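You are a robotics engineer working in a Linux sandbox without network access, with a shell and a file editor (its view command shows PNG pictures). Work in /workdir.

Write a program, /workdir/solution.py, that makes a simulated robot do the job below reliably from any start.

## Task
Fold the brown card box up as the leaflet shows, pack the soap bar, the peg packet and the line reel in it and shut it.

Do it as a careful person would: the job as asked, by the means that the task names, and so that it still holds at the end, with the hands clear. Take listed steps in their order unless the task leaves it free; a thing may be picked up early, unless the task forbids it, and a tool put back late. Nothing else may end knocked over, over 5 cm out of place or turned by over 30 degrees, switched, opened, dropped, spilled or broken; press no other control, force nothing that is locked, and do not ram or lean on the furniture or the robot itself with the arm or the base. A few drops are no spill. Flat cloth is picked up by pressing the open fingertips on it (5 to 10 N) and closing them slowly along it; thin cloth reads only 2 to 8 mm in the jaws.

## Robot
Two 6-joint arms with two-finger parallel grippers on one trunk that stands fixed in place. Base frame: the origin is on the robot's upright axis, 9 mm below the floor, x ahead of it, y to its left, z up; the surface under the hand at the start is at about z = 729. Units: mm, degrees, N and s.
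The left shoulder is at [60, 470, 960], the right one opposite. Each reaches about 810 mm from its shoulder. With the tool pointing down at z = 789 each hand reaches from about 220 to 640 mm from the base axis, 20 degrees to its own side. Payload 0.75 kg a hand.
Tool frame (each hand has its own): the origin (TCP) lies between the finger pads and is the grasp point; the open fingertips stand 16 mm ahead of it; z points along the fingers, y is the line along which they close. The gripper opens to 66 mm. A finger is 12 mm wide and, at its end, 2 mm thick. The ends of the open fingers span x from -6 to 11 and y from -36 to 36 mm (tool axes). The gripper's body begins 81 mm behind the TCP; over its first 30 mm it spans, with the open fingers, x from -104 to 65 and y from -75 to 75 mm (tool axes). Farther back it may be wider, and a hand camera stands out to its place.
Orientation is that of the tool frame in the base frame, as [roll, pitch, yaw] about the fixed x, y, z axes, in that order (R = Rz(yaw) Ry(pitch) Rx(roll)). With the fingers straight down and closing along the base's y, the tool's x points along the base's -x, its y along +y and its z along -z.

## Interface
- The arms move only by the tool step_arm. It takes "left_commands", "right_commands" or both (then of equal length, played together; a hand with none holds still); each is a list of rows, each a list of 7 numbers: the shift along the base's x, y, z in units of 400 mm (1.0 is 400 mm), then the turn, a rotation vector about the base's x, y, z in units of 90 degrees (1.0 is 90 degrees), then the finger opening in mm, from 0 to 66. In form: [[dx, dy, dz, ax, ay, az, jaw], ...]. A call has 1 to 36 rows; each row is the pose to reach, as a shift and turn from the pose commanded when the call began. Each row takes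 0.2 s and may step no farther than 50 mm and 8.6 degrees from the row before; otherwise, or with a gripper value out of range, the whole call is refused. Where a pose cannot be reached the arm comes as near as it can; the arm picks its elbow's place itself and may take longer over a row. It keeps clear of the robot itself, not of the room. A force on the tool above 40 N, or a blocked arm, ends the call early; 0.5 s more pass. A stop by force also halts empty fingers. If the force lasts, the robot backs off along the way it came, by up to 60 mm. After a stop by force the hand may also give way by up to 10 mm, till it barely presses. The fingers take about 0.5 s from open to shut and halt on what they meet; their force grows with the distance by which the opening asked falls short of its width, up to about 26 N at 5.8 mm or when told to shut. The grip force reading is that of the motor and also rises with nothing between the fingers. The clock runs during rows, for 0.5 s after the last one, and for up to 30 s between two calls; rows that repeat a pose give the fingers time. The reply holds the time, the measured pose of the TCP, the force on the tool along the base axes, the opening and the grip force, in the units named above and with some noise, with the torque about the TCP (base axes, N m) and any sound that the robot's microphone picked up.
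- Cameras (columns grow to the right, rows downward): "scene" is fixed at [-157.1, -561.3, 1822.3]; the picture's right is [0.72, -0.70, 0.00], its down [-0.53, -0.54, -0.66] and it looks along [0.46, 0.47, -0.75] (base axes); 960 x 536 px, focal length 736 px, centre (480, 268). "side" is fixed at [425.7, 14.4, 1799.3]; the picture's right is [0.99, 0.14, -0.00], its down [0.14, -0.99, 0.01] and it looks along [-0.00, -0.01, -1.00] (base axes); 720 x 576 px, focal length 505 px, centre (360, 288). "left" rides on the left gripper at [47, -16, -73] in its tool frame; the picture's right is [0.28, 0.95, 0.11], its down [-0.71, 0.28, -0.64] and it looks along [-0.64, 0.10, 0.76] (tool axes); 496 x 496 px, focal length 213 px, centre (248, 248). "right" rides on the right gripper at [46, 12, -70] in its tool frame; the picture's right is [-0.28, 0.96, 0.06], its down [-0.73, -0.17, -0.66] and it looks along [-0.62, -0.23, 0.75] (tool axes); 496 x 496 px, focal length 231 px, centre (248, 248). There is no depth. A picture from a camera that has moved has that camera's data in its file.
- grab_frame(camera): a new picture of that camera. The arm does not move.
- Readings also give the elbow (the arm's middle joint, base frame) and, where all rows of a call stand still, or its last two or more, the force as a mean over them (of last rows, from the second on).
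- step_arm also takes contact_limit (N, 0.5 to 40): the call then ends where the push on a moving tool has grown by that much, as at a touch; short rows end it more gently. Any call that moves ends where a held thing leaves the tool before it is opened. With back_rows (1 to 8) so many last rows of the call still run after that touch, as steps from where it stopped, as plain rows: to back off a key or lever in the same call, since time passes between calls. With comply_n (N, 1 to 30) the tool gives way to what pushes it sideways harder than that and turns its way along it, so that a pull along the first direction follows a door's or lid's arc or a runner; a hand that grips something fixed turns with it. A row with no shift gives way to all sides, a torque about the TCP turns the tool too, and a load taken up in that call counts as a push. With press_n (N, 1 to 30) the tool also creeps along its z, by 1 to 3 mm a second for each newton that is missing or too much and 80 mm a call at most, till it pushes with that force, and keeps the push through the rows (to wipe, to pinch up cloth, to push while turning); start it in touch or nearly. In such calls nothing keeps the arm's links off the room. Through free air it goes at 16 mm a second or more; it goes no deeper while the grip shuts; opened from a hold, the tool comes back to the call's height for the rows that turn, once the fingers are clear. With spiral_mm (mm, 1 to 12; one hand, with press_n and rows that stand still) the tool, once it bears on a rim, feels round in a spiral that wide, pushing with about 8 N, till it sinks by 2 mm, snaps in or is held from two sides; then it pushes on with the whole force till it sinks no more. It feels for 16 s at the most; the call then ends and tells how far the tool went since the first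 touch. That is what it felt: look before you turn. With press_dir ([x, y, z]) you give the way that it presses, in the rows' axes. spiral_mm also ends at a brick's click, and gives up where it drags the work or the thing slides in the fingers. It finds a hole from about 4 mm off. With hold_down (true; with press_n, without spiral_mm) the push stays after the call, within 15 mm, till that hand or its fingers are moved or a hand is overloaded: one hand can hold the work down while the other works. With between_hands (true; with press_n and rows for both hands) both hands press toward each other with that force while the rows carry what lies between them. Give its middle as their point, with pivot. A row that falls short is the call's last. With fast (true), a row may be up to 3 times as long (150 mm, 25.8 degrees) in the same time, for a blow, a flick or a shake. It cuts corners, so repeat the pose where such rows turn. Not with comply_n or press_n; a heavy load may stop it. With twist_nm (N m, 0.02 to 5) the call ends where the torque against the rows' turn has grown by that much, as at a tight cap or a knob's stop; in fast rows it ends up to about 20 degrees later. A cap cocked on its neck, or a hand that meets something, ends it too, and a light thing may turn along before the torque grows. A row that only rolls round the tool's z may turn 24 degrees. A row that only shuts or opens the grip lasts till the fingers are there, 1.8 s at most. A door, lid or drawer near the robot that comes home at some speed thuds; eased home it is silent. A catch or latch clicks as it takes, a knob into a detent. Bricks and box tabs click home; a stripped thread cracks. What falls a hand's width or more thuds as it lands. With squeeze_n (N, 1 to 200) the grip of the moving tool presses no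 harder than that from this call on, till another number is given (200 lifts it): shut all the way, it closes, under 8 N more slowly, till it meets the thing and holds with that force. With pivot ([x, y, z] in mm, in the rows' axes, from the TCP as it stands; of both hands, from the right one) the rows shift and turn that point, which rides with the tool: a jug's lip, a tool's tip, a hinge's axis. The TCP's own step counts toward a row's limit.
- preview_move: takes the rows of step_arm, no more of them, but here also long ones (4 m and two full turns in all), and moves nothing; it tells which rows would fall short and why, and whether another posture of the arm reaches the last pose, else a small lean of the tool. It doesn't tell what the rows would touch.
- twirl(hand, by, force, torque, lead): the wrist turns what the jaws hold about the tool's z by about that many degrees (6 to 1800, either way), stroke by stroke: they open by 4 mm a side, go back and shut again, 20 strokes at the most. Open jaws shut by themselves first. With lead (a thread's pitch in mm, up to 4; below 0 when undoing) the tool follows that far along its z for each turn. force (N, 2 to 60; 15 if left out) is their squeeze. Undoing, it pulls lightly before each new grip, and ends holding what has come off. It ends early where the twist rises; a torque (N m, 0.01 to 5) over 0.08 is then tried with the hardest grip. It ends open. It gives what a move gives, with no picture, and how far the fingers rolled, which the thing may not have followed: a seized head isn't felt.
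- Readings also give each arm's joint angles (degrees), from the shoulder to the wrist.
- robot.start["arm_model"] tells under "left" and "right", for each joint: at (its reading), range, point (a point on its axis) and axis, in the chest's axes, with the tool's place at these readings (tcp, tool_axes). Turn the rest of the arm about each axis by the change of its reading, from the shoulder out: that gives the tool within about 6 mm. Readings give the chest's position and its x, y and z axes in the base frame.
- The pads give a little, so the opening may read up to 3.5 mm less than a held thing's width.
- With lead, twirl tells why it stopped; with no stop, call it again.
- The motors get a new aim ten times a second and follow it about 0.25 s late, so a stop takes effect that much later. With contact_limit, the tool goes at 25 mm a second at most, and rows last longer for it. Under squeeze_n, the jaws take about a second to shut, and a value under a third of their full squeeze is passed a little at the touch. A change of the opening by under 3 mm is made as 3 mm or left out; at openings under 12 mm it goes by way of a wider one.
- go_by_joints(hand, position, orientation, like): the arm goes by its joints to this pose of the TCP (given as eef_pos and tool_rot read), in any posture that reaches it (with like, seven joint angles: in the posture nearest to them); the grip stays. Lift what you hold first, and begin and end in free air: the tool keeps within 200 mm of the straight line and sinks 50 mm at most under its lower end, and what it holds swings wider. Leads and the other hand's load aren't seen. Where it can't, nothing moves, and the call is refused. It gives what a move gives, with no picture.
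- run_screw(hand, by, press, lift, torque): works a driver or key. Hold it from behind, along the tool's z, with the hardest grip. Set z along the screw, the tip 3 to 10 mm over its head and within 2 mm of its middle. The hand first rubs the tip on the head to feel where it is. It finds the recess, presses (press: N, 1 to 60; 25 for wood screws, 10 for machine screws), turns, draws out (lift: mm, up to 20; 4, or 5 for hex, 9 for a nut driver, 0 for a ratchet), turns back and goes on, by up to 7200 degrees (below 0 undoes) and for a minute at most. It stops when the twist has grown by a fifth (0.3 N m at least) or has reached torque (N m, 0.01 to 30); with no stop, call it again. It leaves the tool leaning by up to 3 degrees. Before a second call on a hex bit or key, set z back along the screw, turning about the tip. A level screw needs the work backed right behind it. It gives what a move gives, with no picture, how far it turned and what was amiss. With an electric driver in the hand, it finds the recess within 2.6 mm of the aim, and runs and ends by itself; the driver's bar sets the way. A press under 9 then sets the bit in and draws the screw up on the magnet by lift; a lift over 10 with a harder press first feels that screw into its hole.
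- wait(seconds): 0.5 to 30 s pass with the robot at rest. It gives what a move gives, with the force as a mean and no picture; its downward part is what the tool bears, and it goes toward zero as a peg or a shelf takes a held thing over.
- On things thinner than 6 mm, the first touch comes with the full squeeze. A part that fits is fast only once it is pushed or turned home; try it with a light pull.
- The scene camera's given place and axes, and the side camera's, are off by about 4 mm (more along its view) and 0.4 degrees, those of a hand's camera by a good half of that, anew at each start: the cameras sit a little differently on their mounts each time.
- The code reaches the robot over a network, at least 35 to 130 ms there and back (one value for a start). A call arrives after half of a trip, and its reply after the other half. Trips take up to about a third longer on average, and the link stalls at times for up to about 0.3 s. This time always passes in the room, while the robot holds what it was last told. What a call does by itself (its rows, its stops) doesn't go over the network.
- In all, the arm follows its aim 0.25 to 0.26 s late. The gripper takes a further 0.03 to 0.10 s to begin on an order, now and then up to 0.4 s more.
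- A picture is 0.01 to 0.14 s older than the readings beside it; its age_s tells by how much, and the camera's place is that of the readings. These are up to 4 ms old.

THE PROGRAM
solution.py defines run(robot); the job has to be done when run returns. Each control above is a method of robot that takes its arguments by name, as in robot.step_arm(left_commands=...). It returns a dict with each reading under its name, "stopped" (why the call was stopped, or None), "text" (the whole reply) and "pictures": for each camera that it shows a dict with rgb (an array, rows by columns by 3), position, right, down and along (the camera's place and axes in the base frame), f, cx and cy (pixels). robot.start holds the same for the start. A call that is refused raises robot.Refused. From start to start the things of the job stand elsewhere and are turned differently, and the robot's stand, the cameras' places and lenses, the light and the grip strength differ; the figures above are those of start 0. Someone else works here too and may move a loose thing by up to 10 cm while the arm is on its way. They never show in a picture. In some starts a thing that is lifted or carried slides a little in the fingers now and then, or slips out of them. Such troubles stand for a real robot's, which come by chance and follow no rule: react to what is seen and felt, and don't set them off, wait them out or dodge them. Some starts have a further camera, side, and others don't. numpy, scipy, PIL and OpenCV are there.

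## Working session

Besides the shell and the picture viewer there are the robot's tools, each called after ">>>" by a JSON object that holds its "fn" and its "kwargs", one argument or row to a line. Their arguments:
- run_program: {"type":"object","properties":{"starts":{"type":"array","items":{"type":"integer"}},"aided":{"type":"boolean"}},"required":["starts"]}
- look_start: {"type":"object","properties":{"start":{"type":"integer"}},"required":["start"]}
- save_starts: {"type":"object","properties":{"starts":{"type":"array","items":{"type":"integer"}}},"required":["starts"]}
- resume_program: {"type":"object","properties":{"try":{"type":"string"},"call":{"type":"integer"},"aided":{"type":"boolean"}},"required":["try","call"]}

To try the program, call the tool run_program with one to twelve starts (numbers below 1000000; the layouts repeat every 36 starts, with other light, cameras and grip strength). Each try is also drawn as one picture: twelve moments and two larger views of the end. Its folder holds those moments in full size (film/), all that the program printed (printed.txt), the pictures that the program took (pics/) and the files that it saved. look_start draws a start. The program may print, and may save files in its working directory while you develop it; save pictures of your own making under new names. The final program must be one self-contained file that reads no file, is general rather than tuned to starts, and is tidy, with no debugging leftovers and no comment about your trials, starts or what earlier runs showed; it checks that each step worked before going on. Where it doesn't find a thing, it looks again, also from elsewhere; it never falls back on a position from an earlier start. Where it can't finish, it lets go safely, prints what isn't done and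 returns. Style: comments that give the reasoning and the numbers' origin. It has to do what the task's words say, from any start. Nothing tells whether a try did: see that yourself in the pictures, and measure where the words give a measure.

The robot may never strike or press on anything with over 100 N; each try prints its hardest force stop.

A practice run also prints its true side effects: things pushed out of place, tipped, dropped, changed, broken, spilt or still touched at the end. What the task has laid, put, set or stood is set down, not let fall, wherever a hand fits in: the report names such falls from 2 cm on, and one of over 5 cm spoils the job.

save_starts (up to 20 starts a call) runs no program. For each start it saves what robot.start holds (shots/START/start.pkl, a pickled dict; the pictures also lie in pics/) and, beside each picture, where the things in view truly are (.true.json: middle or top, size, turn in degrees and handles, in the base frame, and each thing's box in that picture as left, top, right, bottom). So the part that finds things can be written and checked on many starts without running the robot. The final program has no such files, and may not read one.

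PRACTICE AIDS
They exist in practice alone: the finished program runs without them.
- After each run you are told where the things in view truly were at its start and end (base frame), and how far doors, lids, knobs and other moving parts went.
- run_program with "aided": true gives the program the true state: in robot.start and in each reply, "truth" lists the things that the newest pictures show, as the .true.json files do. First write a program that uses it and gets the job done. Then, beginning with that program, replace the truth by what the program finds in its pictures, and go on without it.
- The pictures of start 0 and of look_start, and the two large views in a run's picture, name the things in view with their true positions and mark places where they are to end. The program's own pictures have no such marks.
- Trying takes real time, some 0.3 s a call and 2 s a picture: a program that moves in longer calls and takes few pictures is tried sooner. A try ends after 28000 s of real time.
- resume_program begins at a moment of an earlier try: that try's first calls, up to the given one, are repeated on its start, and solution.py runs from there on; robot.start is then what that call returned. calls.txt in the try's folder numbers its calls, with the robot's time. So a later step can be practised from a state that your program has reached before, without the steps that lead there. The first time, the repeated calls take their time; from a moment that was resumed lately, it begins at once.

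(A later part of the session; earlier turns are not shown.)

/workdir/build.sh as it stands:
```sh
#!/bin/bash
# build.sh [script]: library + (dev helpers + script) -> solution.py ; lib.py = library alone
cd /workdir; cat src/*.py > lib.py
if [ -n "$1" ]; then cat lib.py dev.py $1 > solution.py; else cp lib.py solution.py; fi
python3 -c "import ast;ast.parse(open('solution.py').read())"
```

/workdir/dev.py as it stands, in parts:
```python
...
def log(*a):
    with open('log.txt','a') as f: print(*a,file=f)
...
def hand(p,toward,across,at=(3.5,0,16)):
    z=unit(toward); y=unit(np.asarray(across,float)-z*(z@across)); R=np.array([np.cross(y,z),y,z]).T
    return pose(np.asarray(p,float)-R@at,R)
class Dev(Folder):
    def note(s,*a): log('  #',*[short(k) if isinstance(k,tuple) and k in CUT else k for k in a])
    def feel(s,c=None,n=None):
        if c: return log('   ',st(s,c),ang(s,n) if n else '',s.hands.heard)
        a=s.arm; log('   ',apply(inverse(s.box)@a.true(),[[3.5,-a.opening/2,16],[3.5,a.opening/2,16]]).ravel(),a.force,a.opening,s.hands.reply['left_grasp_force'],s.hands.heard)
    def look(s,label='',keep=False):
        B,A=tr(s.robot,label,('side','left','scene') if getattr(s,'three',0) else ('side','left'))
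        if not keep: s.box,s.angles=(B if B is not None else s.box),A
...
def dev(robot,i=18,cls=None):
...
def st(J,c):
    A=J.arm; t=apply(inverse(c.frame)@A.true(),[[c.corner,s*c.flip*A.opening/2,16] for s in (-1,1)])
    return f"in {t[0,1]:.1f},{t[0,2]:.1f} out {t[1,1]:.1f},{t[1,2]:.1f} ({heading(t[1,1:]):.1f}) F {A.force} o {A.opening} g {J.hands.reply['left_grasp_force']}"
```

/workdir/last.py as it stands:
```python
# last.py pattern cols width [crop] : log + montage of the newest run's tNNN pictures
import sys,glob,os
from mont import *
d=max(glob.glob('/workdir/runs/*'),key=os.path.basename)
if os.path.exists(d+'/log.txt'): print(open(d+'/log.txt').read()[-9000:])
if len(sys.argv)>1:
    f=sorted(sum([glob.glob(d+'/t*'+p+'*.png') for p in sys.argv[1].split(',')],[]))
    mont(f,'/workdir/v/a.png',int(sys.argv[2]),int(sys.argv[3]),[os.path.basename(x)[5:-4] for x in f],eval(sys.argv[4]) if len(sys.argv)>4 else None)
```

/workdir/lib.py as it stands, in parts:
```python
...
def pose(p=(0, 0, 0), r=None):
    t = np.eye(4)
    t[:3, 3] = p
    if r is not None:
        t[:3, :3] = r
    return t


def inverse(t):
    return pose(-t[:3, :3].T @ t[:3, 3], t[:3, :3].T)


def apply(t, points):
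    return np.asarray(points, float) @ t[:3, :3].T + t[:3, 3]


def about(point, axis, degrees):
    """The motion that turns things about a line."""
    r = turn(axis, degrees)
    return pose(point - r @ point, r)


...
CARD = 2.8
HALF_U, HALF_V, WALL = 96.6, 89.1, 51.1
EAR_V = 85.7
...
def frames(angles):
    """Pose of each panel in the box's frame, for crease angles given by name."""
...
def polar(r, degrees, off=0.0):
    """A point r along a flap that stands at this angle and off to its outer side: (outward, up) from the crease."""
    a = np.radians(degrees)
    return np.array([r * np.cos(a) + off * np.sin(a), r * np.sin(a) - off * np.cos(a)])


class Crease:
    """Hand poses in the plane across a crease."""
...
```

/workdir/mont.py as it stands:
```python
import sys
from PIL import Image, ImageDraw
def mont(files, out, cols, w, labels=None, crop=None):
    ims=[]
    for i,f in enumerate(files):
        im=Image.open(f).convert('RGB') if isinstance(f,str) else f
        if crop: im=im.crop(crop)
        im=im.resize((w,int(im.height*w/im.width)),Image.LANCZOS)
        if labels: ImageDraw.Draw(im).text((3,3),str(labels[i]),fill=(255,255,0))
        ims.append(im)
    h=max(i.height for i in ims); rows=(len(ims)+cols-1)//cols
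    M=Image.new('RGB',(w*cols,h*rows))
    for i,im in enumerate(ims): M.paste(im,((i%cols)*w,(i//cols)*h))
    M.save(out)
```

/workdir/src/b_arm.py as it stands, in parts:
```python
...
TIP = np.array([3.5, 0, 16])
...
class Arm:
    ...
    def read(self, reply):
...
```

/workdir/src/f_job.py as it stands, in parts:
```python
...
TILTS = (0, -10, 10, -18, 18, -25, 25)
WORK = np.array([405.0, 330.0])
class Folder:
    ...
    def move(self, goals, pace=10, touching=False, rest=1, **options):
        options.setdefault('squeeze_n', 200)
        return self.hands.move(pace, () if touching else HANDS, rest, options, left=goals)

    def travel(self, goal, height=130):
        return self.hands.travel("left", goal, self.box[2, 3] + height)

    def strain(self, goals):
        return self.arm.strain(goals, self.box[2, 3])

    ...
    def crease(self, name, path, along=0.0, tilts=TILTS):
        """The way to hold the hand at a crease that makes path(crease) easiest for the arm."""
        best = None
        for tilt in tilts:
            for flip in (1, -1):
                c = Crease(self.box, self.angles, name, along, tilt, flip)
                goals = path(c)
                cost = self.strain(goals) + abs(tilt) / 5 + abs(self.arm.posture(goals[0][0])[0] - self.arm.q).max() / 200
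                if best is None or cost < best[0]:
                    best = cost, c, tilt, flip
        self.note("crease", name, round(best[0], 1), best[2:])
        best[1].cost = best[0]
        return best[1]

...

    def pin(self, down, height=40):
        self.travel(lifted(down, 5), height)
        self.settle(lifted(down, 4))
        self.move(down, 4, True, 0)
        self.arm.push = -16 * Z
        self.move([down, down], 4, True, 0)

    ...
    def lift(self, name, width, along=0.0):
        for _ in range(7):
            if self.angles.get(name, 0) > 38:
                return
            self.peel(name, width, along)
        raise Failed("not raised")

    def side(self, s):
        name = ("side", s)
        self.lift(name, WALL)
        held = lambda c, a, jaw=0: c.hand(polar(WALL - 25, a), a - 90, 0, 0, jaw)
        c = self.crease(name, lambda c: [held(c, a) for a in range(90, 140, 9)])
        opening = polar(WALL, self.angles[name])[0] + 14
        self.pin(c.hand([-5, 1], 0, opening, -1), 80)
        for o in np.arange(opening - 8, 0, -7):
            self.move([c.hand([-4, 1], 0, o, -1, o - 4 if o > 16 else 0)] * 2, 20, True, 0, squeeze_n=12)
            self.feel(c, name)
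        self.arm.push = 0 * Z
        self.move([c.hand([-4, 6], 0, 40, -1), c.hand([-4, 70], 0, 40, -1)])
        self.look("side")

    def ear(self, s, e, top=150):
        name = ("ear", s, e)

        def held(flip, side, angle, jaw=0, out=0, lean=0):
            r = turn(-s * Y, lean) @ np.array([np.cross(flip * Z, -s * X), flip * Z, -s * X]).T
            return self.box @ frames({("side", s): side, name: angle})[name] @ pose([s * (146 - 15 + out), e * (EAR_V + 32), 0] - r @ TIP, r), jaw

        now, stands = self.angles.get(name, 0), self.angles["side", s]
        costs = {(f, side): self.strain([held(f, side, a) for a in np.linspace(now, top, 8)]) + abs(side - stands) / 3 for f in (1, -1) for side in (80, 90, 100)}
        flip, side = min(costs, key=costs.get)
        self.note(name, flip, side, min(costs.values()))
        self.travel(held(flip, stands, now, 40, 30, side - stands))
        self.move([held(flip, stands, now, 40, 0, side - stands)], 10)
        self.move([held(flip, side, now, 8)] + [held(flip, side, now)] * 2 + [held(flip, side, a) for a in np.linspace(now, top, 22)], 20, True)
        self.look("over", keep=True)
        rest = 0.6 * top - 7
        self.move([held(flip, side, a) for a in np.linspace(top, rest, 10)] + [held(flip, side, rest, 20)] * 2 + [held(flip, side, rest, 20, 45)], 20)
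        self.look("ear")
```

>>> {"fn": "resume_program", "kwargs": {
  "try": "027_start18",
  "call": 12,
  "aided": true
}}

```text
start 18: the program ran to its end; ended at 162 s after 111 calls; force stops 1, the hardest at 47 N; side effects: none; picture: runs/037_start18/film.png
truly, at the start (base frame, mm): brown card box middle [392.0, 46.0, 720.0], turned -4.0 degrees; soap bar middle [319.0, -212.0, 734.0], turned 91.0 degrees; brown card box inside top [392.0, 48.0, 721.0], turned -4.0 degrees; peg packet middle [422.0, -238.0, 734.0], turned -42.0 degrees; line reel middle [489.0, -291.0, 734.0], turned 123.0 degrees; small white tray middle [406.0, -248.0, 725.0], turned -103.0 degrees; brown card box inner wall middle [381.0, -126.0, 720.0], turned to -0.0 degrees (shut 90.0, open 0.0); brown card box left side middle [270.0, 54.0, 720.0], turned to 0.0 degrees (shut 90.0, open 0.0); brown card box wall top middle [382.0, -97.0, 720.0], turned to -0.0 degrees (shut 90.0, open 0.0); brown card box back wall middle [399.0, 161.0, 720.0], turned to -0.0 degrees (shut 90.0, open 0.0); brown card box left back ear middle [278.0, 168.0, 720.0], turned to 0.0 degrees (shut 90.0, open 0.0); brown card box front wall middle [384.0, -69.0, 720.0], turned to -0.0 degrees (shut 90.0, open 0.0); brown card box left front ear middle [263.0, -61.0, 720.0], turned to -0.0 degrees (shut 90.0, open 0.0); brown card box right side middle [514.0, 38.0, 720.0], turned to 0.0 degrees (shut 90.0, open 0.0); brown card box right front ear middle [506.0, -77.0, 720.0], turned to -0.0 degrees (shut 90.0, open 0.0); brown card box right back ear middle [521.0, 152.0, 720.0], turned to 0.0 degrees (shut 90.0, open 0.0)
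truly, at the end (base frame, mm): brown card box middle [395.0, 348.0, 720.0], turned -8.0 degrees; soap bar middle [319.0, -212.0, 734.0], turned 91.0 degrees; brown card box inside top [395.0, 349.0, 721.0], turned -8.0 degrees; peg packet middle [422.0, -238.0, 734.0], turned -42.0 degrees; line reel middle [489.0, -291.0, 734.0], turned 123.0 degrees; brown card box right side middle [508.0, 331.0, 738.0], turned to 46.7 degrees (shut 90.0, open 0.0); brown card box right front ear middle [491.0, 217.0, 738.0], turned to 0.0 degrees (shut 90.0, open 0.0); brown card box right back ear middle [524.0, 444.0, 739.0], turned to 1.1 degrees (shut 90.0, open 0.0); brown card box front wall middle [378.0, 234.0, 720.0], turned to 0.0 degrees (shut 90.0, open 0.0); brown card box back wall middle [412.0, 461.0, 720.0], turned to -0.0 degrees (shut 90.0, open 0.0); brown card box wall top middle [374.0, 206.0, 720.0], turned to -0.0 degrees (shut 90.0, open 0.0); brown card box inner wall middle [370.0, 177.0, 720.0], turned to 0.0 degrees (shut 90.0, open 0.0); brown card box left side middle [283.0, 364.0, 740.0], turned to 50.3 degrees (shut 90.0, open 0.0); brown card box right lid wing middle [539.0, 556.0, 720.0], turned to 0.0 degrees (shut 90.0, open 0.0); small white tray middle [406.0, -248.0, 725.0], turned -103.0 degrees; brown card box left front ear middle [267.0, 250.0, 739.0], turned to 0.0 degrees (shut 90.0, open 0.0)
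truly, parts that move: brown card box inner wall turns from 90 (shut) to 0 (open) degrees: -0 at the start, -0 to -0 on the way, 0 at the end; brown card box left side turns from 90 (shut) to 0 (open) degrees: 0 at the start, 0 to 103.8 on the way, 50.3 at the end; brown card box wall top turns from 90 (shut) to 0 (open) degrees: -0 at the start, -0.1 to -0 on the way, -0 at the end; brown card box back wall turns from 90 (shut) to 0 (open) degrees: -0 at the start, -0 to -0 on the way, -0 at the end; brown card box left back ear turns from 90 (shut) to 0 (open) degrees: 0 at the start, 0 to 0.1 on the way, 0.1 at the end; brown card box front wall turns from 90 (shut) to 0 (open) degrees: -0 at the start, -0 to 0.1 on the way, 0 at the end; brown card box left front ear turns from 90 (shut) to 0 (open) degrees: -0 at the start, -0 to 0.1 on the way, 0 at the end; brown card box right side turns from 90 (shut) to 0 (open) degrees: 0 at the start, 0 to 88.8 on the way, 46.7 at the end
MOVE 73.0 stopped in row 2 (left hand): the force on the tool passed its limit at 47 N (the readings are from after the stop); the commanded pose is now the measured one []
```

```bash
cd /workdir && python3 last.py
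```

```text
resumed 22_80_58_153 [ 22.1  80.1  57.7 152.8]
12 begin [408.  340.3 720. ] yaw -7.5 tilt 0 
  # crease s- 10.9 (0, -1)
  # -4.7
    in -9.3,1.3 out 51.0,-3.6 (-4.0) F [-5.2  1.  24.4] o 60.5 g 9.2  
    in -10.0,3.0 out 25.7,43.1 (59.2) F [-13.6   3.9  29.9] o 53.7 g 6.2 63.1 
25 free [418.3 339.9 719.9] yaw -6.5 tilt 0 s-=28.7
  # crease s- 3.8 (-18, -1)
    in -14.4,1.9 out 42.0,-0.4 (-0.5) F [-5.   3.7 21.8] o 56.4 g 6.0  
    in -15.6,2.8 out 8.4,27.3 (72.9) F [-8.2  2.  23.9] o 34.3 g 0.1 103.8 
38 free [420.9 340.2 720. ] yaw -6.6 tilt 0 s-=50.8
  # crease s- 2.2 (-10, -1)
    in -2.4,1.9 out 32.3,1.7 (3.0) F [-1.9  2.3 13.1] o 34.7 g 0.8 50.8 
    in -1.6,1.7 out 27.6,1.6 (3.2) F [-7.6  1.  12.6] o 29.2 g 0.3 55.7 
    in -0.6,1.5 out 20.8,1.4 (3.9) F [-11.    1.8  17.9] o 21.4 g 0.1 64.6 
    in -0.7,1.6 out 13.9,1.6 (6.7) F [-11.6   3.5  18.4] o 14.6 g 0.1 72.8 
    in 0.6,1.7 out 3.0,1.7 (30.0) F [-6.6 -1.  16.6] o 2.4 g 11.3 88.3 
    in 0.6,1.5 out 3.0,1.5 (27.2) F [-12.6   2.7  19.6] o 2.4 g 11.5 88.3 
59 side [431.1 339.8 720.1] yaw -6.0 tilt 0 s-=50.9
  # crease s+ 22.8 (0, 1)
  # crease s+ 21.8 (0, 1)
  # crease s+ 21.8 (0, 1)
  # crease s+ 19.8 (0, 1)
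  # crease s+ 8.5 (0, 1)
  # -2.9
    in -7.1,1.6 out 49.6,-0.9 (-1.1) F [ 8.4 -2.4 13.6] o 56.8 g 7.1  
    in -9.2,2.1 out 42.7,20.5 (25.6) F [12.4 -3.6 11.3] o 55.1 g 6.5 24.6 
72 free [424.  341.1 720. ] yaw -6.4 tilt 0 s-=50.7 s+=6.5 e++=1.2
  # crease s+ 3.7 (18, 1)
    in -9.3,1.5 out 50.2,-0.5 (-0.6) F [ 8.5 -3.5 14.8] o 59.5 g 8.4  
    in -6.8,4.0 out 23.9,39.4 (58.8) F [ 9.3  0.2 16.3] o 46.9 g 7.7 54.6 
85 free [414.1 341.9 719.8] yaw -6.5 tilt 0 s-=50.5 s+=25.4 e++=1.1
  # crease s+ 3.8 (18, 1)
    in -13.8,1.7 out 43.6,-0.2 (-0.3) F [ 7.4 -3.9 15.5] o 57.5 g 5.3  
    in -11.5,4.1 out 17.0,35.3 (64.3) F [ 6.3  2.  17.3] o 42.2 g 7.3 88.8 
98 free [401.6 345.3 719.8] yaw -7.8 tilt 0 s-=50.3 s+=43.0 e++=1.1
  # crease s+ 3.9 (18, 1)
    in -2.5,1.6 out 37.3,1.8 (2.8) F [ 6.  -4.5 16.7] o 39.8 g 1.0 43.0 
    in -2.1,2.0 out 31.2,2.2 (4.1) F [ 3.5 -2.3 14.8] o 33.3 g 2.7 48.9 
    in -1.9,1.7 out 24.3,2.0 (4.6) F [ 6.4 -3.1 16.3] o 26.2 g 3.2 58.4 
    in -2.0,1.7 out 17.4,1.8 (5.8) F [ 3.2 -3.6 17.3] o 19.4 g 4.9 66.5 
    in -1.8,1.7 out 10.4,1.8 (9.8) F [ 4.4 -3.  16.5] o 12.2 g 5.0 75.3 
    in 0.2,1.8 out 2.9,1.8 (32.3) F [ 6.4 -4.1 15.8] o 2.7 g 17.0 87.2 
    in 0.2,1.9 out 2.6,1.9 (37.2) F [ 9.7 -4.9 13.7] o 2.4 g 16.5 88.2 
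121 side [395.  347.6 719.9] yaw -8.4 tilt 0 s-=50.3 s+=46.7 e++=1.1
```

```bash
cd /workdir
python3 - <<'E'
s=open('src/f_job.py').read()
a=s.index('    def side('); b=s.index('    def ear(')
s=s[:a]+'''    def stand(self, c, name, width, low=14):
        """Shut the jaws on a half raised flap, so that it ends upright between them."""
        span = polar(width, self.angles[name], CARD / 2)[0] + 6
        self.pin(c.hand([-6, 1], 0, min(66, span + 8), -1), 80, 10)
        self.move([c.hand([-6, 1], 0, o, -1, o - 1) for o in np.arange(span, 16, -4)] or [c.hand([-6, 1], 0, 18, -1)], 20, True, 1, squeeze_n=12)
        self.feel(c, name)
        self.arm.push = 0 * Z
        self.move([c.hand([-6, low], 0, 18, -1, self.arm.jaw)] * 2 + [c.hand([0, low], 0, 0)] * 2, 20, True, 0)
        self.feel(c, name)

    def side(self, s):
        name = ("side", s)
        self.lift(name, WALL)
        held = lambda c, a, jaw=0: c.hand(polar(14, a), a - 90, 0, 0, jaw)
        c = self.crease(name, lambda c: [held(c, a) for a in range(90, 140, 9)])
        self.stand(c, name, WALL)
        self.move([held(c, a) for a in np.linspace(90, 136, 8)], 15, True)
        self.feel(c, name)
        self.move([held(c, a) for a in np.linspace(136, 85, 8)] + [c.hand([3, 14], -5, 30)] * 2 + [c.hand([10, 70], 0, 30)], 15)
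        self.look("side")

'''+s[b:]
s=s.replace("def pin(self, down, height=40):","def pin(self, down, height=40, force=16):").replace("self.arm.push = -16 * Z","self.arm.push = -force * Z")
s=s.replace('''        self.note("crease", name, round(best[0], 1), best[2:])\n''','''        if best[0] < 12 or tilts is TILTS:
            self.note("crease", name, round(best[0], 1), best[2:])\n''')
open('src/f_job.py','w').write(s)
E
cat > x/f1.py <<'E'
def main(robot):
    J=dev(robot); J.look('begin')
    if J.fake:
        J.box=pose([*WORK,720]); J.look=lambda l,keep=False:J.angles.update({('side',s):{'free':47}.get(l,75) for s in (1,-1)})
    for s in (-1,1): J.side(s)
    c=Crease(J.box,J.angles,('side',1),0,0,1); J.travel(c.hand([25,44],0,0),80)
    for x in (8,0,-8,-16): J.move([c.hand([x,44],0,0)],4); log(st(J,c)); J.look('push',True)
    J.move([c.hand([20,44],0,0),c.hand([25,80],0,0)],6); J.look('pushed')
    for e in (1,-1):
        for s in (1,-1): J.ear(s,e)
E
./build.sh x/f1.py && python3 fake.py 18
```

```text
18 ok 50 152
```

>>> {"fn": "resume_program", "kwargs": {
  "try": "037_start18",
  "call": 38,
  "aided": true
}}

```text
start 18: the program ran to its end; ended at 269 s after 131 calls; force stops 0; side effects: none; picture: runs/038_start18/film.png
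truly, at the start (base frame, mm): brown card box middle [392.0, 46.0, 720.0], turned -4.0 degrees; soap bar middle [319.0, -212.0, 734.0], turned 91.0 degrees; brown card box inside top [392.0, 48.0, 721.0], turned -4.0 degrees; peg packet middle [422.0, -238.0, 734.0], turned -42.0 degrees; line reel middle [489.0, -291.0, 734.0], turned 123.0 degrees; small white tray middle [406.0, -248.0, 725.0], turned -103.0 degrees; brown card box inner wall middle [381.0, -126.0, 720.0], turned to -0.0 degrees (shut 90.0, open 0.0); brown card box left side middle [270.0, 54.0, 720.0], turned to 0.0 degrees (shut 90.0, open 0.0); brown card box wall top middle [382.0, -97.0, 720.0], turned to -0.0 degrees (shut 90.0, open 0.0); brown card box back wall middle [399.0, 161.0, 720.0], turned to -0.0 degrees (shut 90.0, open 0.0); brown card box left back ear middle [278.0, 168.0, 720.0], turned to 0.0 degrees (shut 90.0, open 0.0); brown card box front wall middle [384.0, -69.0, 720.0], turned to -0.0 degrees (shut 90.0, open 0.0); brown card box left front ear middle [263.0, -61.0, 720.0], turned to -0.0 degrees (shut 90.0, open 0.0); brown card box right side middle [514.0, 38.0, 720.0], turned to 0.0 degrees (shut 90.0, open 0.0); brown card box right front ear middle [506.0, -77.0, 720.0], turned to -0.0 degrees (shut 90.0, open 0.0); brown card box right back ear middle [521.0, 152.0, 720.0], turned to 0.0 degrees (shut 90.0, open 0.0)
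truly, at the end (base frame, mm): brown card box middle [320.0, 288.0, 720.0], turned -49.0 degrees; soap bar middle [319.0, -212.0, 734.0], turned 91.0 degrees; brown card box inside top [321.0, 289.0, 721.0], turned -49.0 degrees; peg packet middle [422.0, -238.0, 734.0], turned -42.0 degrees; line reel middle [489.0, -291.0, 734.0], turned 123.0 degrees; brown card box left front ear middle [175.0, 286.0, 749.0], turned to 26.6 degrees (shut 90.0, open 0.0); brown card box left side middle [252.0, 368.0, 744.0], turned to 70.6 degrees (shut 90.0, open 0.0); brown card box front wall middle [233.0, 213.0, 720.0], turned to -0.3 degrees (shut 90.0, open 0.0); brown card box wall top middle [211.0, 195.0, 720.0], turned to 0.1 degrees (shut 90.0, open 0.0); brown card box inner wall middle [189.0, 176.0, 720.0], turned to 0.1 degrees (shut 90.0, open 0.0); brown card box right front ear middle [302.0, 133.0, 744.0], turned to -0.1 degrees (shut 90.0, open 0.0); small white tray middle [406.0, -248.0, 725.0], turned -103.0 degrees; brown card box left back ear middle [339.0, 442.0, 744.0], turned to 1.0 degrees (shut 90.0, open 0.0); brown card box right side middle [389.0, 208.0, 744.0], turned to 68.8 degrees (shut 90.0, open 0.0); brown card box back wall middle [407.0, 363.0, 720.0], turned to 0.1 degrees (shut 90.0, open 0.0); brown card box right back ear middle [442.0, 287.0, 754.0], turned to 77.0 degrees (shut 90.0, open 0.0)
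truly, parts that move: brown card box inner wall turns from 90 (shut) to 0 (open) degrees: -0 at the start, -0 to 0.1 on the way, 0.1 at the end; brown card box left side turns from 90 (shut) to 0 (open) degrees: 0 at the start, 0 to 131.7 on the way, 70.6 at the end; brown card box wall top turns from 90 (shut) to 0 (open) degrees: -0 at the start, -0.1 to 0.1 on the way, 0.1 at the end; brown card box back wall turns from 90 (shut) to 0 (open) degrees: -0 at the start, -0.7 to 2.3 on the way, 0.1 at the end; brown card box left back ear turns from 90 (shut) to 0 (open) degrees: 0 at the start, 0 to 3.1 on the way, 1 at the end; brown card box front wall turns from 90 (shut) to 0 (open) degrees: -0 at the start, -0.3 to 0.7 on the way, -0.3 at the end; brown card box left front ear turns from 90 (shut) to 0 (open) degrees: -0 at the start, -0 to 53.8 on the way, 26.6 at the end; brown card box right side turns from 90 (shut) to 0 (open) degrees: 0 at the start, 0 to 130.4 on the way, 68.8 at the end
MOVE 141.8 stopped in row 2 (left hand): the held thing left the tool; the commanded pose is now the measured one []
MOVE 235.1 stopped in row 31 (left hand): the arm was blocked; the commanded pose is now the measured one []
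MOVE 237.2 stopped in row 6 (left hand): the arm was blocked; the commanded pose is now the measured one []
MOVE 265.1 None ["left hand out of reach, approached as far as the arm can: row 13 (row 13: the arm would meet the robot's body; short by 7.0 mm and 2.0 degrees)"]
MOVE 265.9 None ["left hand out of reach, approached as far as the arm can: row 1 (row 1: the arm would meet the robot's body; short by 7.0 mm and 0.0 degrees)"]
MOVE 267.2 None ["left hand out of reach, approached as far as the arm can: row 1 (row 1: the arm would meet the robot's body; short by 15.0 mm and 2.0 degrees)"]
MOVE 269.0 None ["left hand out of reach, approached as far as the arm can: row 2 (row 2: the arm would meet the robot's body; short by 6.0 mm and 2.0 degrees)"]
```

```bash
cd /workdir && python3 last.py
```

```text
resumed 64_63_69_155 [ 64.2  63.2  69.4 154.5]
38 begin [420.9 340.2 720. ] yaw -6.6 tilt 0 s-=50.8
  # crease s- 2.2 (-10, -1)
    in -5.3,1.6 out 15.1,1.6 (6.1) F [-6.1  0.9 20.4] o 20.4 g 0.1 70.1 
    in -0.1,12.9 out 1.9,12.9 (81.5) F [-5.9  3.1  3.4] o 2.0 g 20.8 86.5 
    in -10.4,9.4 out -9.0,10.8 (129.8) F [-9.4  3.4  5.5] o 2.0 g 20.4 131.7 
52 side [421.4 340.1 719.9] yaw -6.6 tilt 0 s-=70.5 s+=1.3
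  # crease s+ 9.8 (0, 1)
  # -2.8
    in -7.2,1.7 out 49.9,-0.8 (-0.9) F [11.2 -2.9 15.7] o 57.1 g 7.0  
    in -8.1,1.9 out 38.6,18.5 (25.5) F [ 7.9 -2.6 15.5] o 49.6 g 0.1 0.0 
65 free [413.9 342.  719.9] yaw -7.1 tilt 0 s-=70.3 w+=0.7 e++=1.2
  # crease s+ 10.7 (0, 1)
  # -2.6
    in -8.1,1.8 out 49.9,-0.6 (-0.7) F [14.  -3.4 13.5] o 58.1 g 6.5  
    in -9.0,2.3 out 44.1,21.1 (25.6) F [12.5 -3.4 13.6] o 56.4 g 6.7 25.9 
78 free [407.2 343.1 719.9] yaw -7.6 tilt 0 s-=70.2 s+=7.3 e++=1.1
  # crease s+ 4.3 (18, 1)
    in -11.8,1.5 out 49.6,-0.8 (-0.9) F [ 3.9 -0.8 16.4] o 61.5 g 8.6  
    in -8.7,3.8 out 22.8,39.5 (60.0) F [ 9.8  0.2 17.3] o 47.6 g 4.3 56.4 
91 free [397.1 344.7 720. ] yaw -8.0 tilt 0 s-=69.9 s+=27.6 e++=1.1
  # crease s+ 5.1 (18, 1)
    in -13.9,1.4 out 40.8,-0.8 (-1.2) F [ 1.9 -1.7 19.2] o 54.7 g 8.2  
    in -12.6,2.8 out 12.4,29.6 (67.2) F [ 5.1  0.3 19.4] o 36.7 g 0.0 97.3 
104 free [391.2 349.3 720. ] yaw -8.5 tilt 0 s-=69.9 s+=47.8 e++=1.1
  # crease s+ 5.2 (18, 1)
    in -5.3,1.8 out 15.1,1.9 (7.3) F [ 4.6 -2.1 13.1] o 20.4 g 3.2 70.0 
    in -1.5,12.0 out 0.5,12.0 (87.8) F [10.2 -5.  -5.9] o 2.0 g 32.7 85.5 
    in -10.6,7.6 out -9.2,9.0 (135.7) F [ 2.8 -1.6  3.5] o 2.0 g 32.6 130.4 
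117 side [391.9 352.3 720. ] yaw -8.9 tilt 0 s-=69.7 s+=69.1
in 9.2,45.4 out 9.2,45.4 (78.5) F [10.7 -2.8 -3. ] o 0.0 g 25.8
121 push [380.8 355.4 720. ] yaw -9.8 tilt 0 s-=69.7 s+=69.0
in 1.3,45.1 out 1.3,45.1 (88.4) F [10.2 -3.6 -2.8] o 0.0 g 25.5
124 push [373.1 357.3 720. ] yaw -10.6 tilt 0 s-=69.7 s+=69.0
in -6.0,45.4 out -6.0,45.4 (97.5) F [10.5 -3.8 -3.5] o 0.0 g 25.7
127 push [366.2 360.2 720. ] yaw -11.4 tilt 0 s-=69.7 s+=68.8
in -14.9,45.2 out -14.9,45.2 (108.3) F [10.9 -2.9 -3.7] o 0.0 g 25.0
130 push [357.4 361.9 720.1] yaw -12.3 tilt 0 s-=69.7 s+=68.8
133 pushed [357.4 361.9 720. ] yaw -12.3 tilt 0 s-=69.7 s+=68.8
  # e++ -1 80 3.7333333333333343
139 over [366.  350.9 720.4] yaw -6.9 tilt 0 front=0.7 back=-0.7 s-=69.6 s+=81.5 e++=144.2
142 ear [366.  352.1 720.1] yaw -6.9 tilt 0 s-=69.6 w-=1.2 s+=69.3 e++=77.4
  # e-+ -1 100 10.133333333333335
147 over [298.2 298.3 728.2] yaw -50.4 tilt 4 back=1.9 lid=2.2 s-=94.3 w-=1.2 e--=51.2 e-+=2.8 s+=68.9 e++=77.0
150 ear [298.8 292.4 727.5] yaw -53.3 tilt 3 back=2.3 lid=1.2 s-=90.2 w-=1.2 e--=53.8 e-+=3.1 s+=68.9 e++=77.0
  # e+- 1 80 3.699999999999998
156 over [320.1 288.2 720.2] yaw -49.4 tilt 0 lid=1.2? s-=70.6 w-=1.2? e--=26.6 e-+=1.0 s+=68.8 e++=77.0
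159 ear [320.1 288.2 720.2] yaw -49.4 tilt 0 lid=1.2? s-=70.6 w-=1.2? e--=26.6 e-+=1.0 s+=68.8 e++=77.0
  # e-- 1 90 30.416721263682376
164 over [320.1 288.2 720.2] yaw -49.4 tilt 0 lid=1.2? s-=70.6 w-=1.2? e--=26.6 e-+=1.0 s+=68.8 e++=77.0
167 ear [320.1 288.2 720.2] yaw -49.4 tilt 0 lid=1.2? s-=70.6 w-=1.2? e--=26.6 e-+=1.0 s+=68.8 e++=77.0
```

```bash
cd /workdir && sed -n 140,152p runs/038_start18/calls.txt | cut -c1-150; python3 - <<'E'
from mont import *
import glob
f=sorted(glob.glob('runs/038_start18/t*_over.png')+glob.glob('runs/038_start18/t*_ear.png'))[:6]
mont(f,'v/a.png',3,520,None,None)
E
```

```text
140 215.0 s grab_frame
141 215.3 s grab_frame
142 221.9 s step_arm
143 221.9 s grab_frame
144 222.2 s grab_frame
145 226.7 s step_arm
146 228.3 s step_arm
147 235.1 s step_arm
148 235.2 s grab_frame
149 235.5 s grab_frame
150 237.2 s step_arm
151 237.3 s grab_frame
152 237.6 s grab_frame
```

View /workdir/v/a.png

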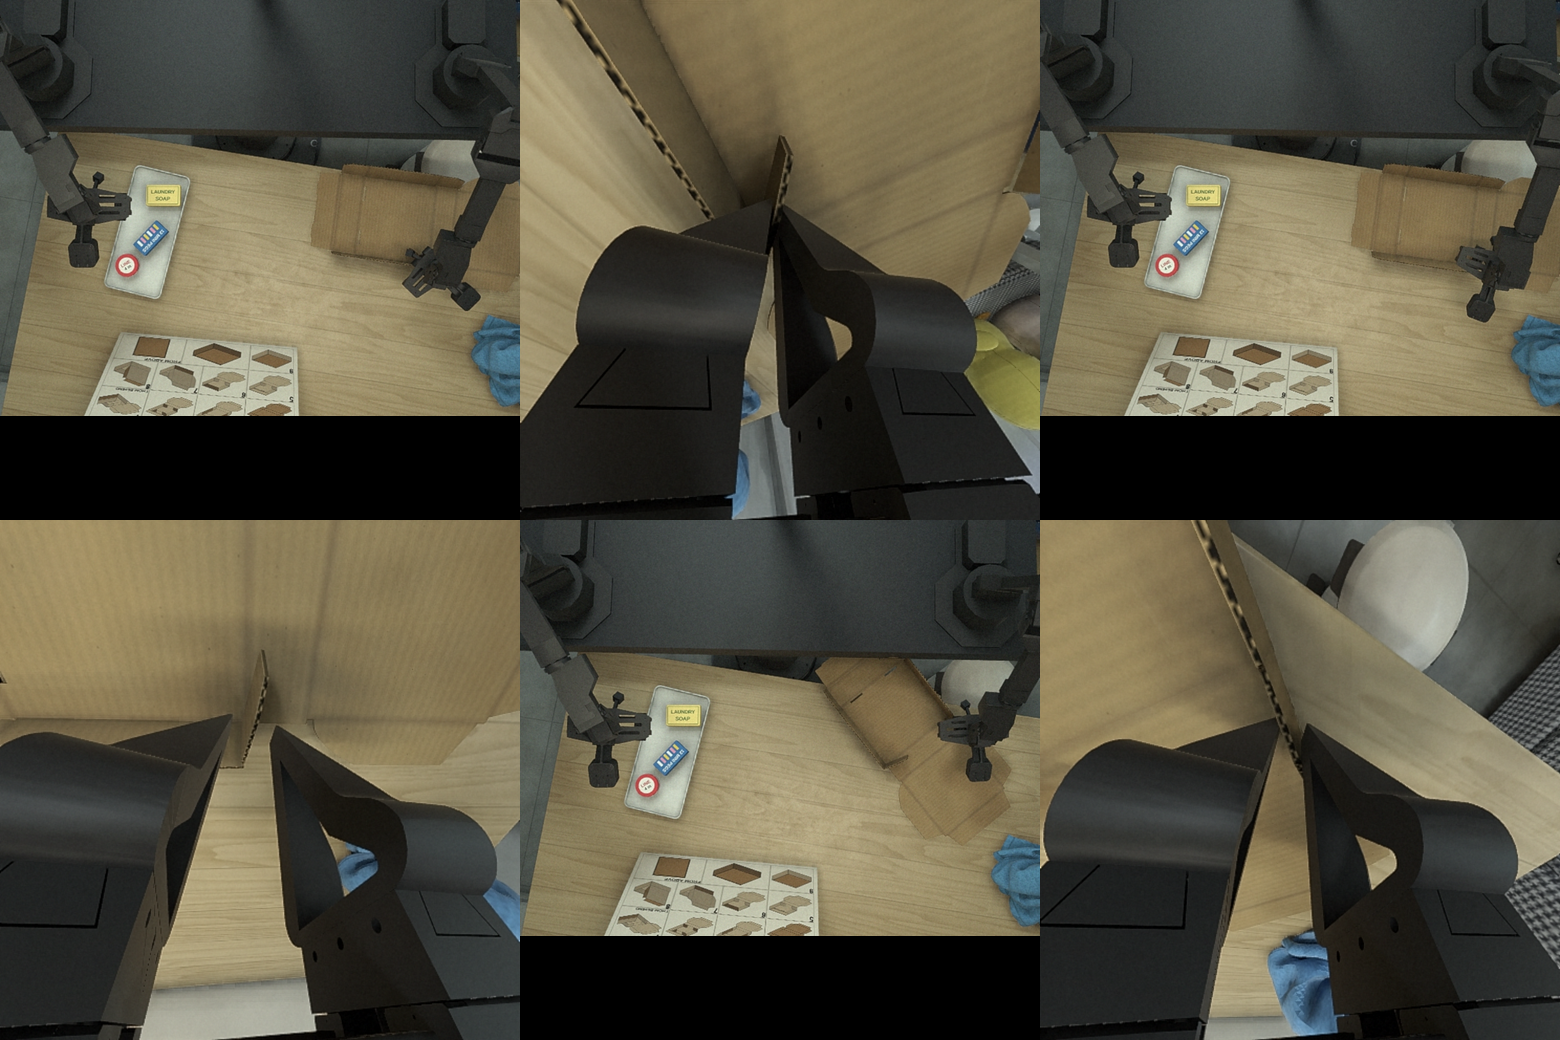

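```bash
cd /workdir
python3 - <<'E'
s=open('src/f_job.py').read()
a=s.index('    def ear(')
s=s[:a]+'''    def ear(self, s, e, top=150):
        name = ("ear", s, e)
        stands = self.angles["side", s]
        corner = apply(self.box, [s * HALF_U, e * EAR_V, 0])

        def held(flip, side, angle, jaw=0, out=0):
            r = np.array([np.cross(flip * Z, -s * X), flip * Z, -s * X]).T
            tipped = about(corner, self.box[:3, 0], e * min(1.5, angle / 20) * (jaw == 0))
            return tipped @ self.box @ frames({("side", s): side, name: angle})[name] @ pose([s * (146 - 22 + out), e * (EAR_V + 30), 0] - r @ TIP, r), jaw

        now, side = self.angles.get(name, 0), 77
        flip = min((1, -1), key=lambda f: self.strain([held(f, side, a) for a in np.linspace(now, top, 8)]))
        self.note(name, flip, self.strain([held(flip, side, a) for a in np.linspace(now, top, 8)]))
        self.travel(held(flip, stands, now, 40, 32))
        self.move([held(flip, stands, now, 40)], 10)
        self.move([held(flip, stands, now)] * 3 + [held(flip, side, a) for a in np.linspace(now, top, 22)], 20, True)
        self.look("over", keep=True)
        rest = 0.6 * top - 7
        self.move([held(flip, side, a) for a in np.linspace(top, rest, 10)] + [held(flip, stands, rest, 20)] * 2 + [held(flip, stands, rest, 20, 50)], 20)
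        self.look("ear")

    def shift(self, s, target):
        """Take the blank by a side and slide it to a pose."""
        name = ("side", s)
        a = self.angles[name]
        held = lambda c, jaw=0, r=25: c.hand(polar(r, a), a - 90, 0, 0, jaw)
        c = self.crease(name, lambda c: [held(c)])
        self.travel(held(c, 40, 60), 90)
        self.move([held(c, 40)] + [held(c)] * 3)
        way = target @ inverse(self.box)
        c.frame = way @ c.frame
        self.move([held(c)], 12)
        self.move([held(c, 30)] * 2 + [held(c, 30, 70)])
        self.look("shifted")

'''
open('src/f_job.py','w').write(s)
E
cat > x/f1.py <<'E'
def main(robot):
    J=dev(robot); J.look('begin')
    if J.fake:
        J.box=pose([*WORK,720]); J.look=lambda l,keep=False:J.angles.update({('side',s):{'free':47}.get(l,70) for s in (1,-1)}); J.look('')
    J.shift(1,pose([415,330,J.box[2,3]]))
    for e in (1,-1):
        for s in (1,-1): J.ear(s,e)
E
./build.sh x/f1.py && python3 fake.py 18
```

```text
18 ok 10 38
```

>>> {"fn": "resume_program", "kwargs": {
  "try": "038_start18",
  "call": 120,
  "aided": true
}}

```text
start 18: the program ran to its end; ended at 221 s after 17 calls; force stops 0; side effects: none; picture: runs/039_start18/film.png
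truly, at the start (base frame, mm): brown card box middle [392.0, 46.0, 720.0], turned -4.0 degrees; soap bar middle [319.0, -212.0, 734.0], turned 91.0 degrees; brown card box inside top [392.0, 48.0, 721.0], turned -4.0 degrees; peg packet middle [422.0, -238.0, 734.0], turned -42.0 degrees; line reel middle [489.0, -291.0, 734.0], turned 123.0 degrees; small white tray middle [406.0, -248.0, 725.0], turned -103.0 degrees; brown card box inner wall middle [381.0, -126.0, 720.0], turned to -0.0 degrees (shut 90.0, open 0.0); brown card box left side middle [270.0, 54.0, 720.0], turned to 0.0 degrees (shut 90.0, open 0.0); brown card box wall top middle [382.0, -97.0, 720.0], turned to -0.0 degrees (shut 90.0, open 0.0); brown card box back wall middle [399.0, 161.0, 720.0], turned to -0.0 degrees (shut 90.0, open 0.0); brown card box left back ear middle [278.0, 168.0, 720.0], turned to 0.0 degrees (shut 90.0, open 0.0); brown card box front wall middle [384.0, -69.0, 720.0], turned to -0.0 degrees (shut 90.0, open 0.0); brown card box left front ear middle [263.0, -61.0, 720.0], turned to -0.0 degrees (shut 90.0, open 0.0); brown card box right side middle [514.0, 38.0, 720.0], turned to 0.0 degrees (shut 90.0, open 0.0); brown card box right front ear middle [506.0, -77.0, 720.0], turned to -0.0 degrees (shut 90.0, open 0.0); brown card box right back ear middle [521.0, 152.0, 720.0], turned to 0.0 degrees (shut 90.0, open 0.0)
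truly, at the end (base frame, mm): brown card box middle [428.0, 319.0, 720.0], turned 6.0 degrees; soap bar middle [319.0, -212.0, 734.0], turned 91.0 degrees; brown card box inside top [428.0, 321.0, 721.0], turned 6.0 degrees; peg packet middle [422.0, -238.0, 734.0], turned -42.0 degrees; line reel middle [489.0, -291.0, 734.0], turned 123.0 degrees; brown card box right back ear middle [497.0, 420.0, 754.0], turned to 76.6 degrees (shut 90.0, open 0.0); brown card box right side middle [533.0, 331.0, 744.0], turned to 69.3 degrees (shut 90.0, open 0.0); brown card box back wall middle [415.0, 433.0, 720.0], turned to -0.1 degrees (shut 90.0, open 0.0); brown card box right lid wing middle [514.0, 558.0, 720.0], turned to 0.6 degrees (shut 90.0, open 0.0); brown card box lid middle [403.0, 542.0, 720.0], turned to 0.1 degrees (shut 90.0, open 0.0); brown card box right front ear middle [545.0, 217.0, 744.0], turned to -0.1 degrees (shut 90.0, open 0.0); brown card box left back ear middle [311.0, 421.0, 744.0], turned to -0.0 degrees (shut 90.0, open 0.0); brown card box left side middle [323.0, 308.0, 744.0], turned to 69.6 degrees (shut 90.0, open 0.0); brown card box front wall middle [441.0, 205.0, 720.0], turned to 0.7 degrees (shut 90.0, open 0.0); small white tray middle [406.0, -248.0, 725.0], turned -103.0 degrees; brown card box wall top middle [444.0, 176.0, 720.0], turned to -0.0 degrees (shut 90.0, open 0.0)
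truly, parts that move: brown card box inner wall turns from 90 (shut) to 0 (open) degrees: -0 at the start, -0 to -0 on the way, -0 at the end; brown card box left side turns from 90 (shut) to 0 (open) degrees: 0 at the start, 0 to 131.7 on the way, 69.6 at the end; brown card box wall top turns from 90 (shut) to 0 (open) degrees: -0 at the start, -0.1 to -0 on the way, -0 at the end; brown card box back wall turns from 90 (shut) to 0 (open) degrees: -0 at the start, -0.7 to 0.5 on the way, -0.1 at the end; brown card box left back ear turns from 90 (shut) to 0 (open) degrees: 0 at the start, 0 to 0.1 on the way, -0 at the end; brown card box front wall turns from 90 (shut) to 0 (open) degrees: -0 at the start, -0 to 0.9 on the way, 0.7 at the end; brown card box left front ear turns from 90 (shut) to 0 (open) degrees: -0 at the start, -0 to -0 on the way, 0 at the end; brown card box right side turns from 90 (shut) to 0 (open) degrees: 0 at the start, 0 to 130.4 on the way, 69.3 at the end
```

```bash
cd /workdir && python3 last.py; sed -n '36,42p;116,123p' runs/038_start18/calls.txt
```

```text
resumed 188_103_66_156 [188.  102.6  66.1 156. ]
120 begin [391.9 352.3 720. ] yaw -9.0 tilt 0 s-=69.7 s+=69.1
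  # crease s+ 0.1 (0, 1)
126 shifted [415.3 330.4 720.1] yaw 0.2 tilt 0 s-=69.6 s+=68.7
  # e++ -1 0
132 over [427.1 317.  720.3] yaw 6.7 tilt 0 front=0.7 s-=69.6 s+=75.0 e++=141.0
135 ear [428.  319.2 720. ] yaw 6.4 tilt 0 front=0.7 s-=69.6 s+=69.3 e++=76.6
  # e-+ -1 23.118089016821674
FAILED the left arm does not reach [293. 424. 791.]

36 61.5 s step_arm
37 61.5 s grab_frame
38 64.2 s step_arm
39 64.2 s grab_frame
40 64.6 s grab_frame
41 67.2 s step_arm
42 68.2 s step_arm
116 179.8 s grab_frame
117 185.5 s step_arm
118 185.5 s grab_frame
119 185.8 s grab_frame
120 188.0 s step_arm
121 189.9 s step_arm
122 190.0 s grab_frame
123 190.3 s grab_frame
```

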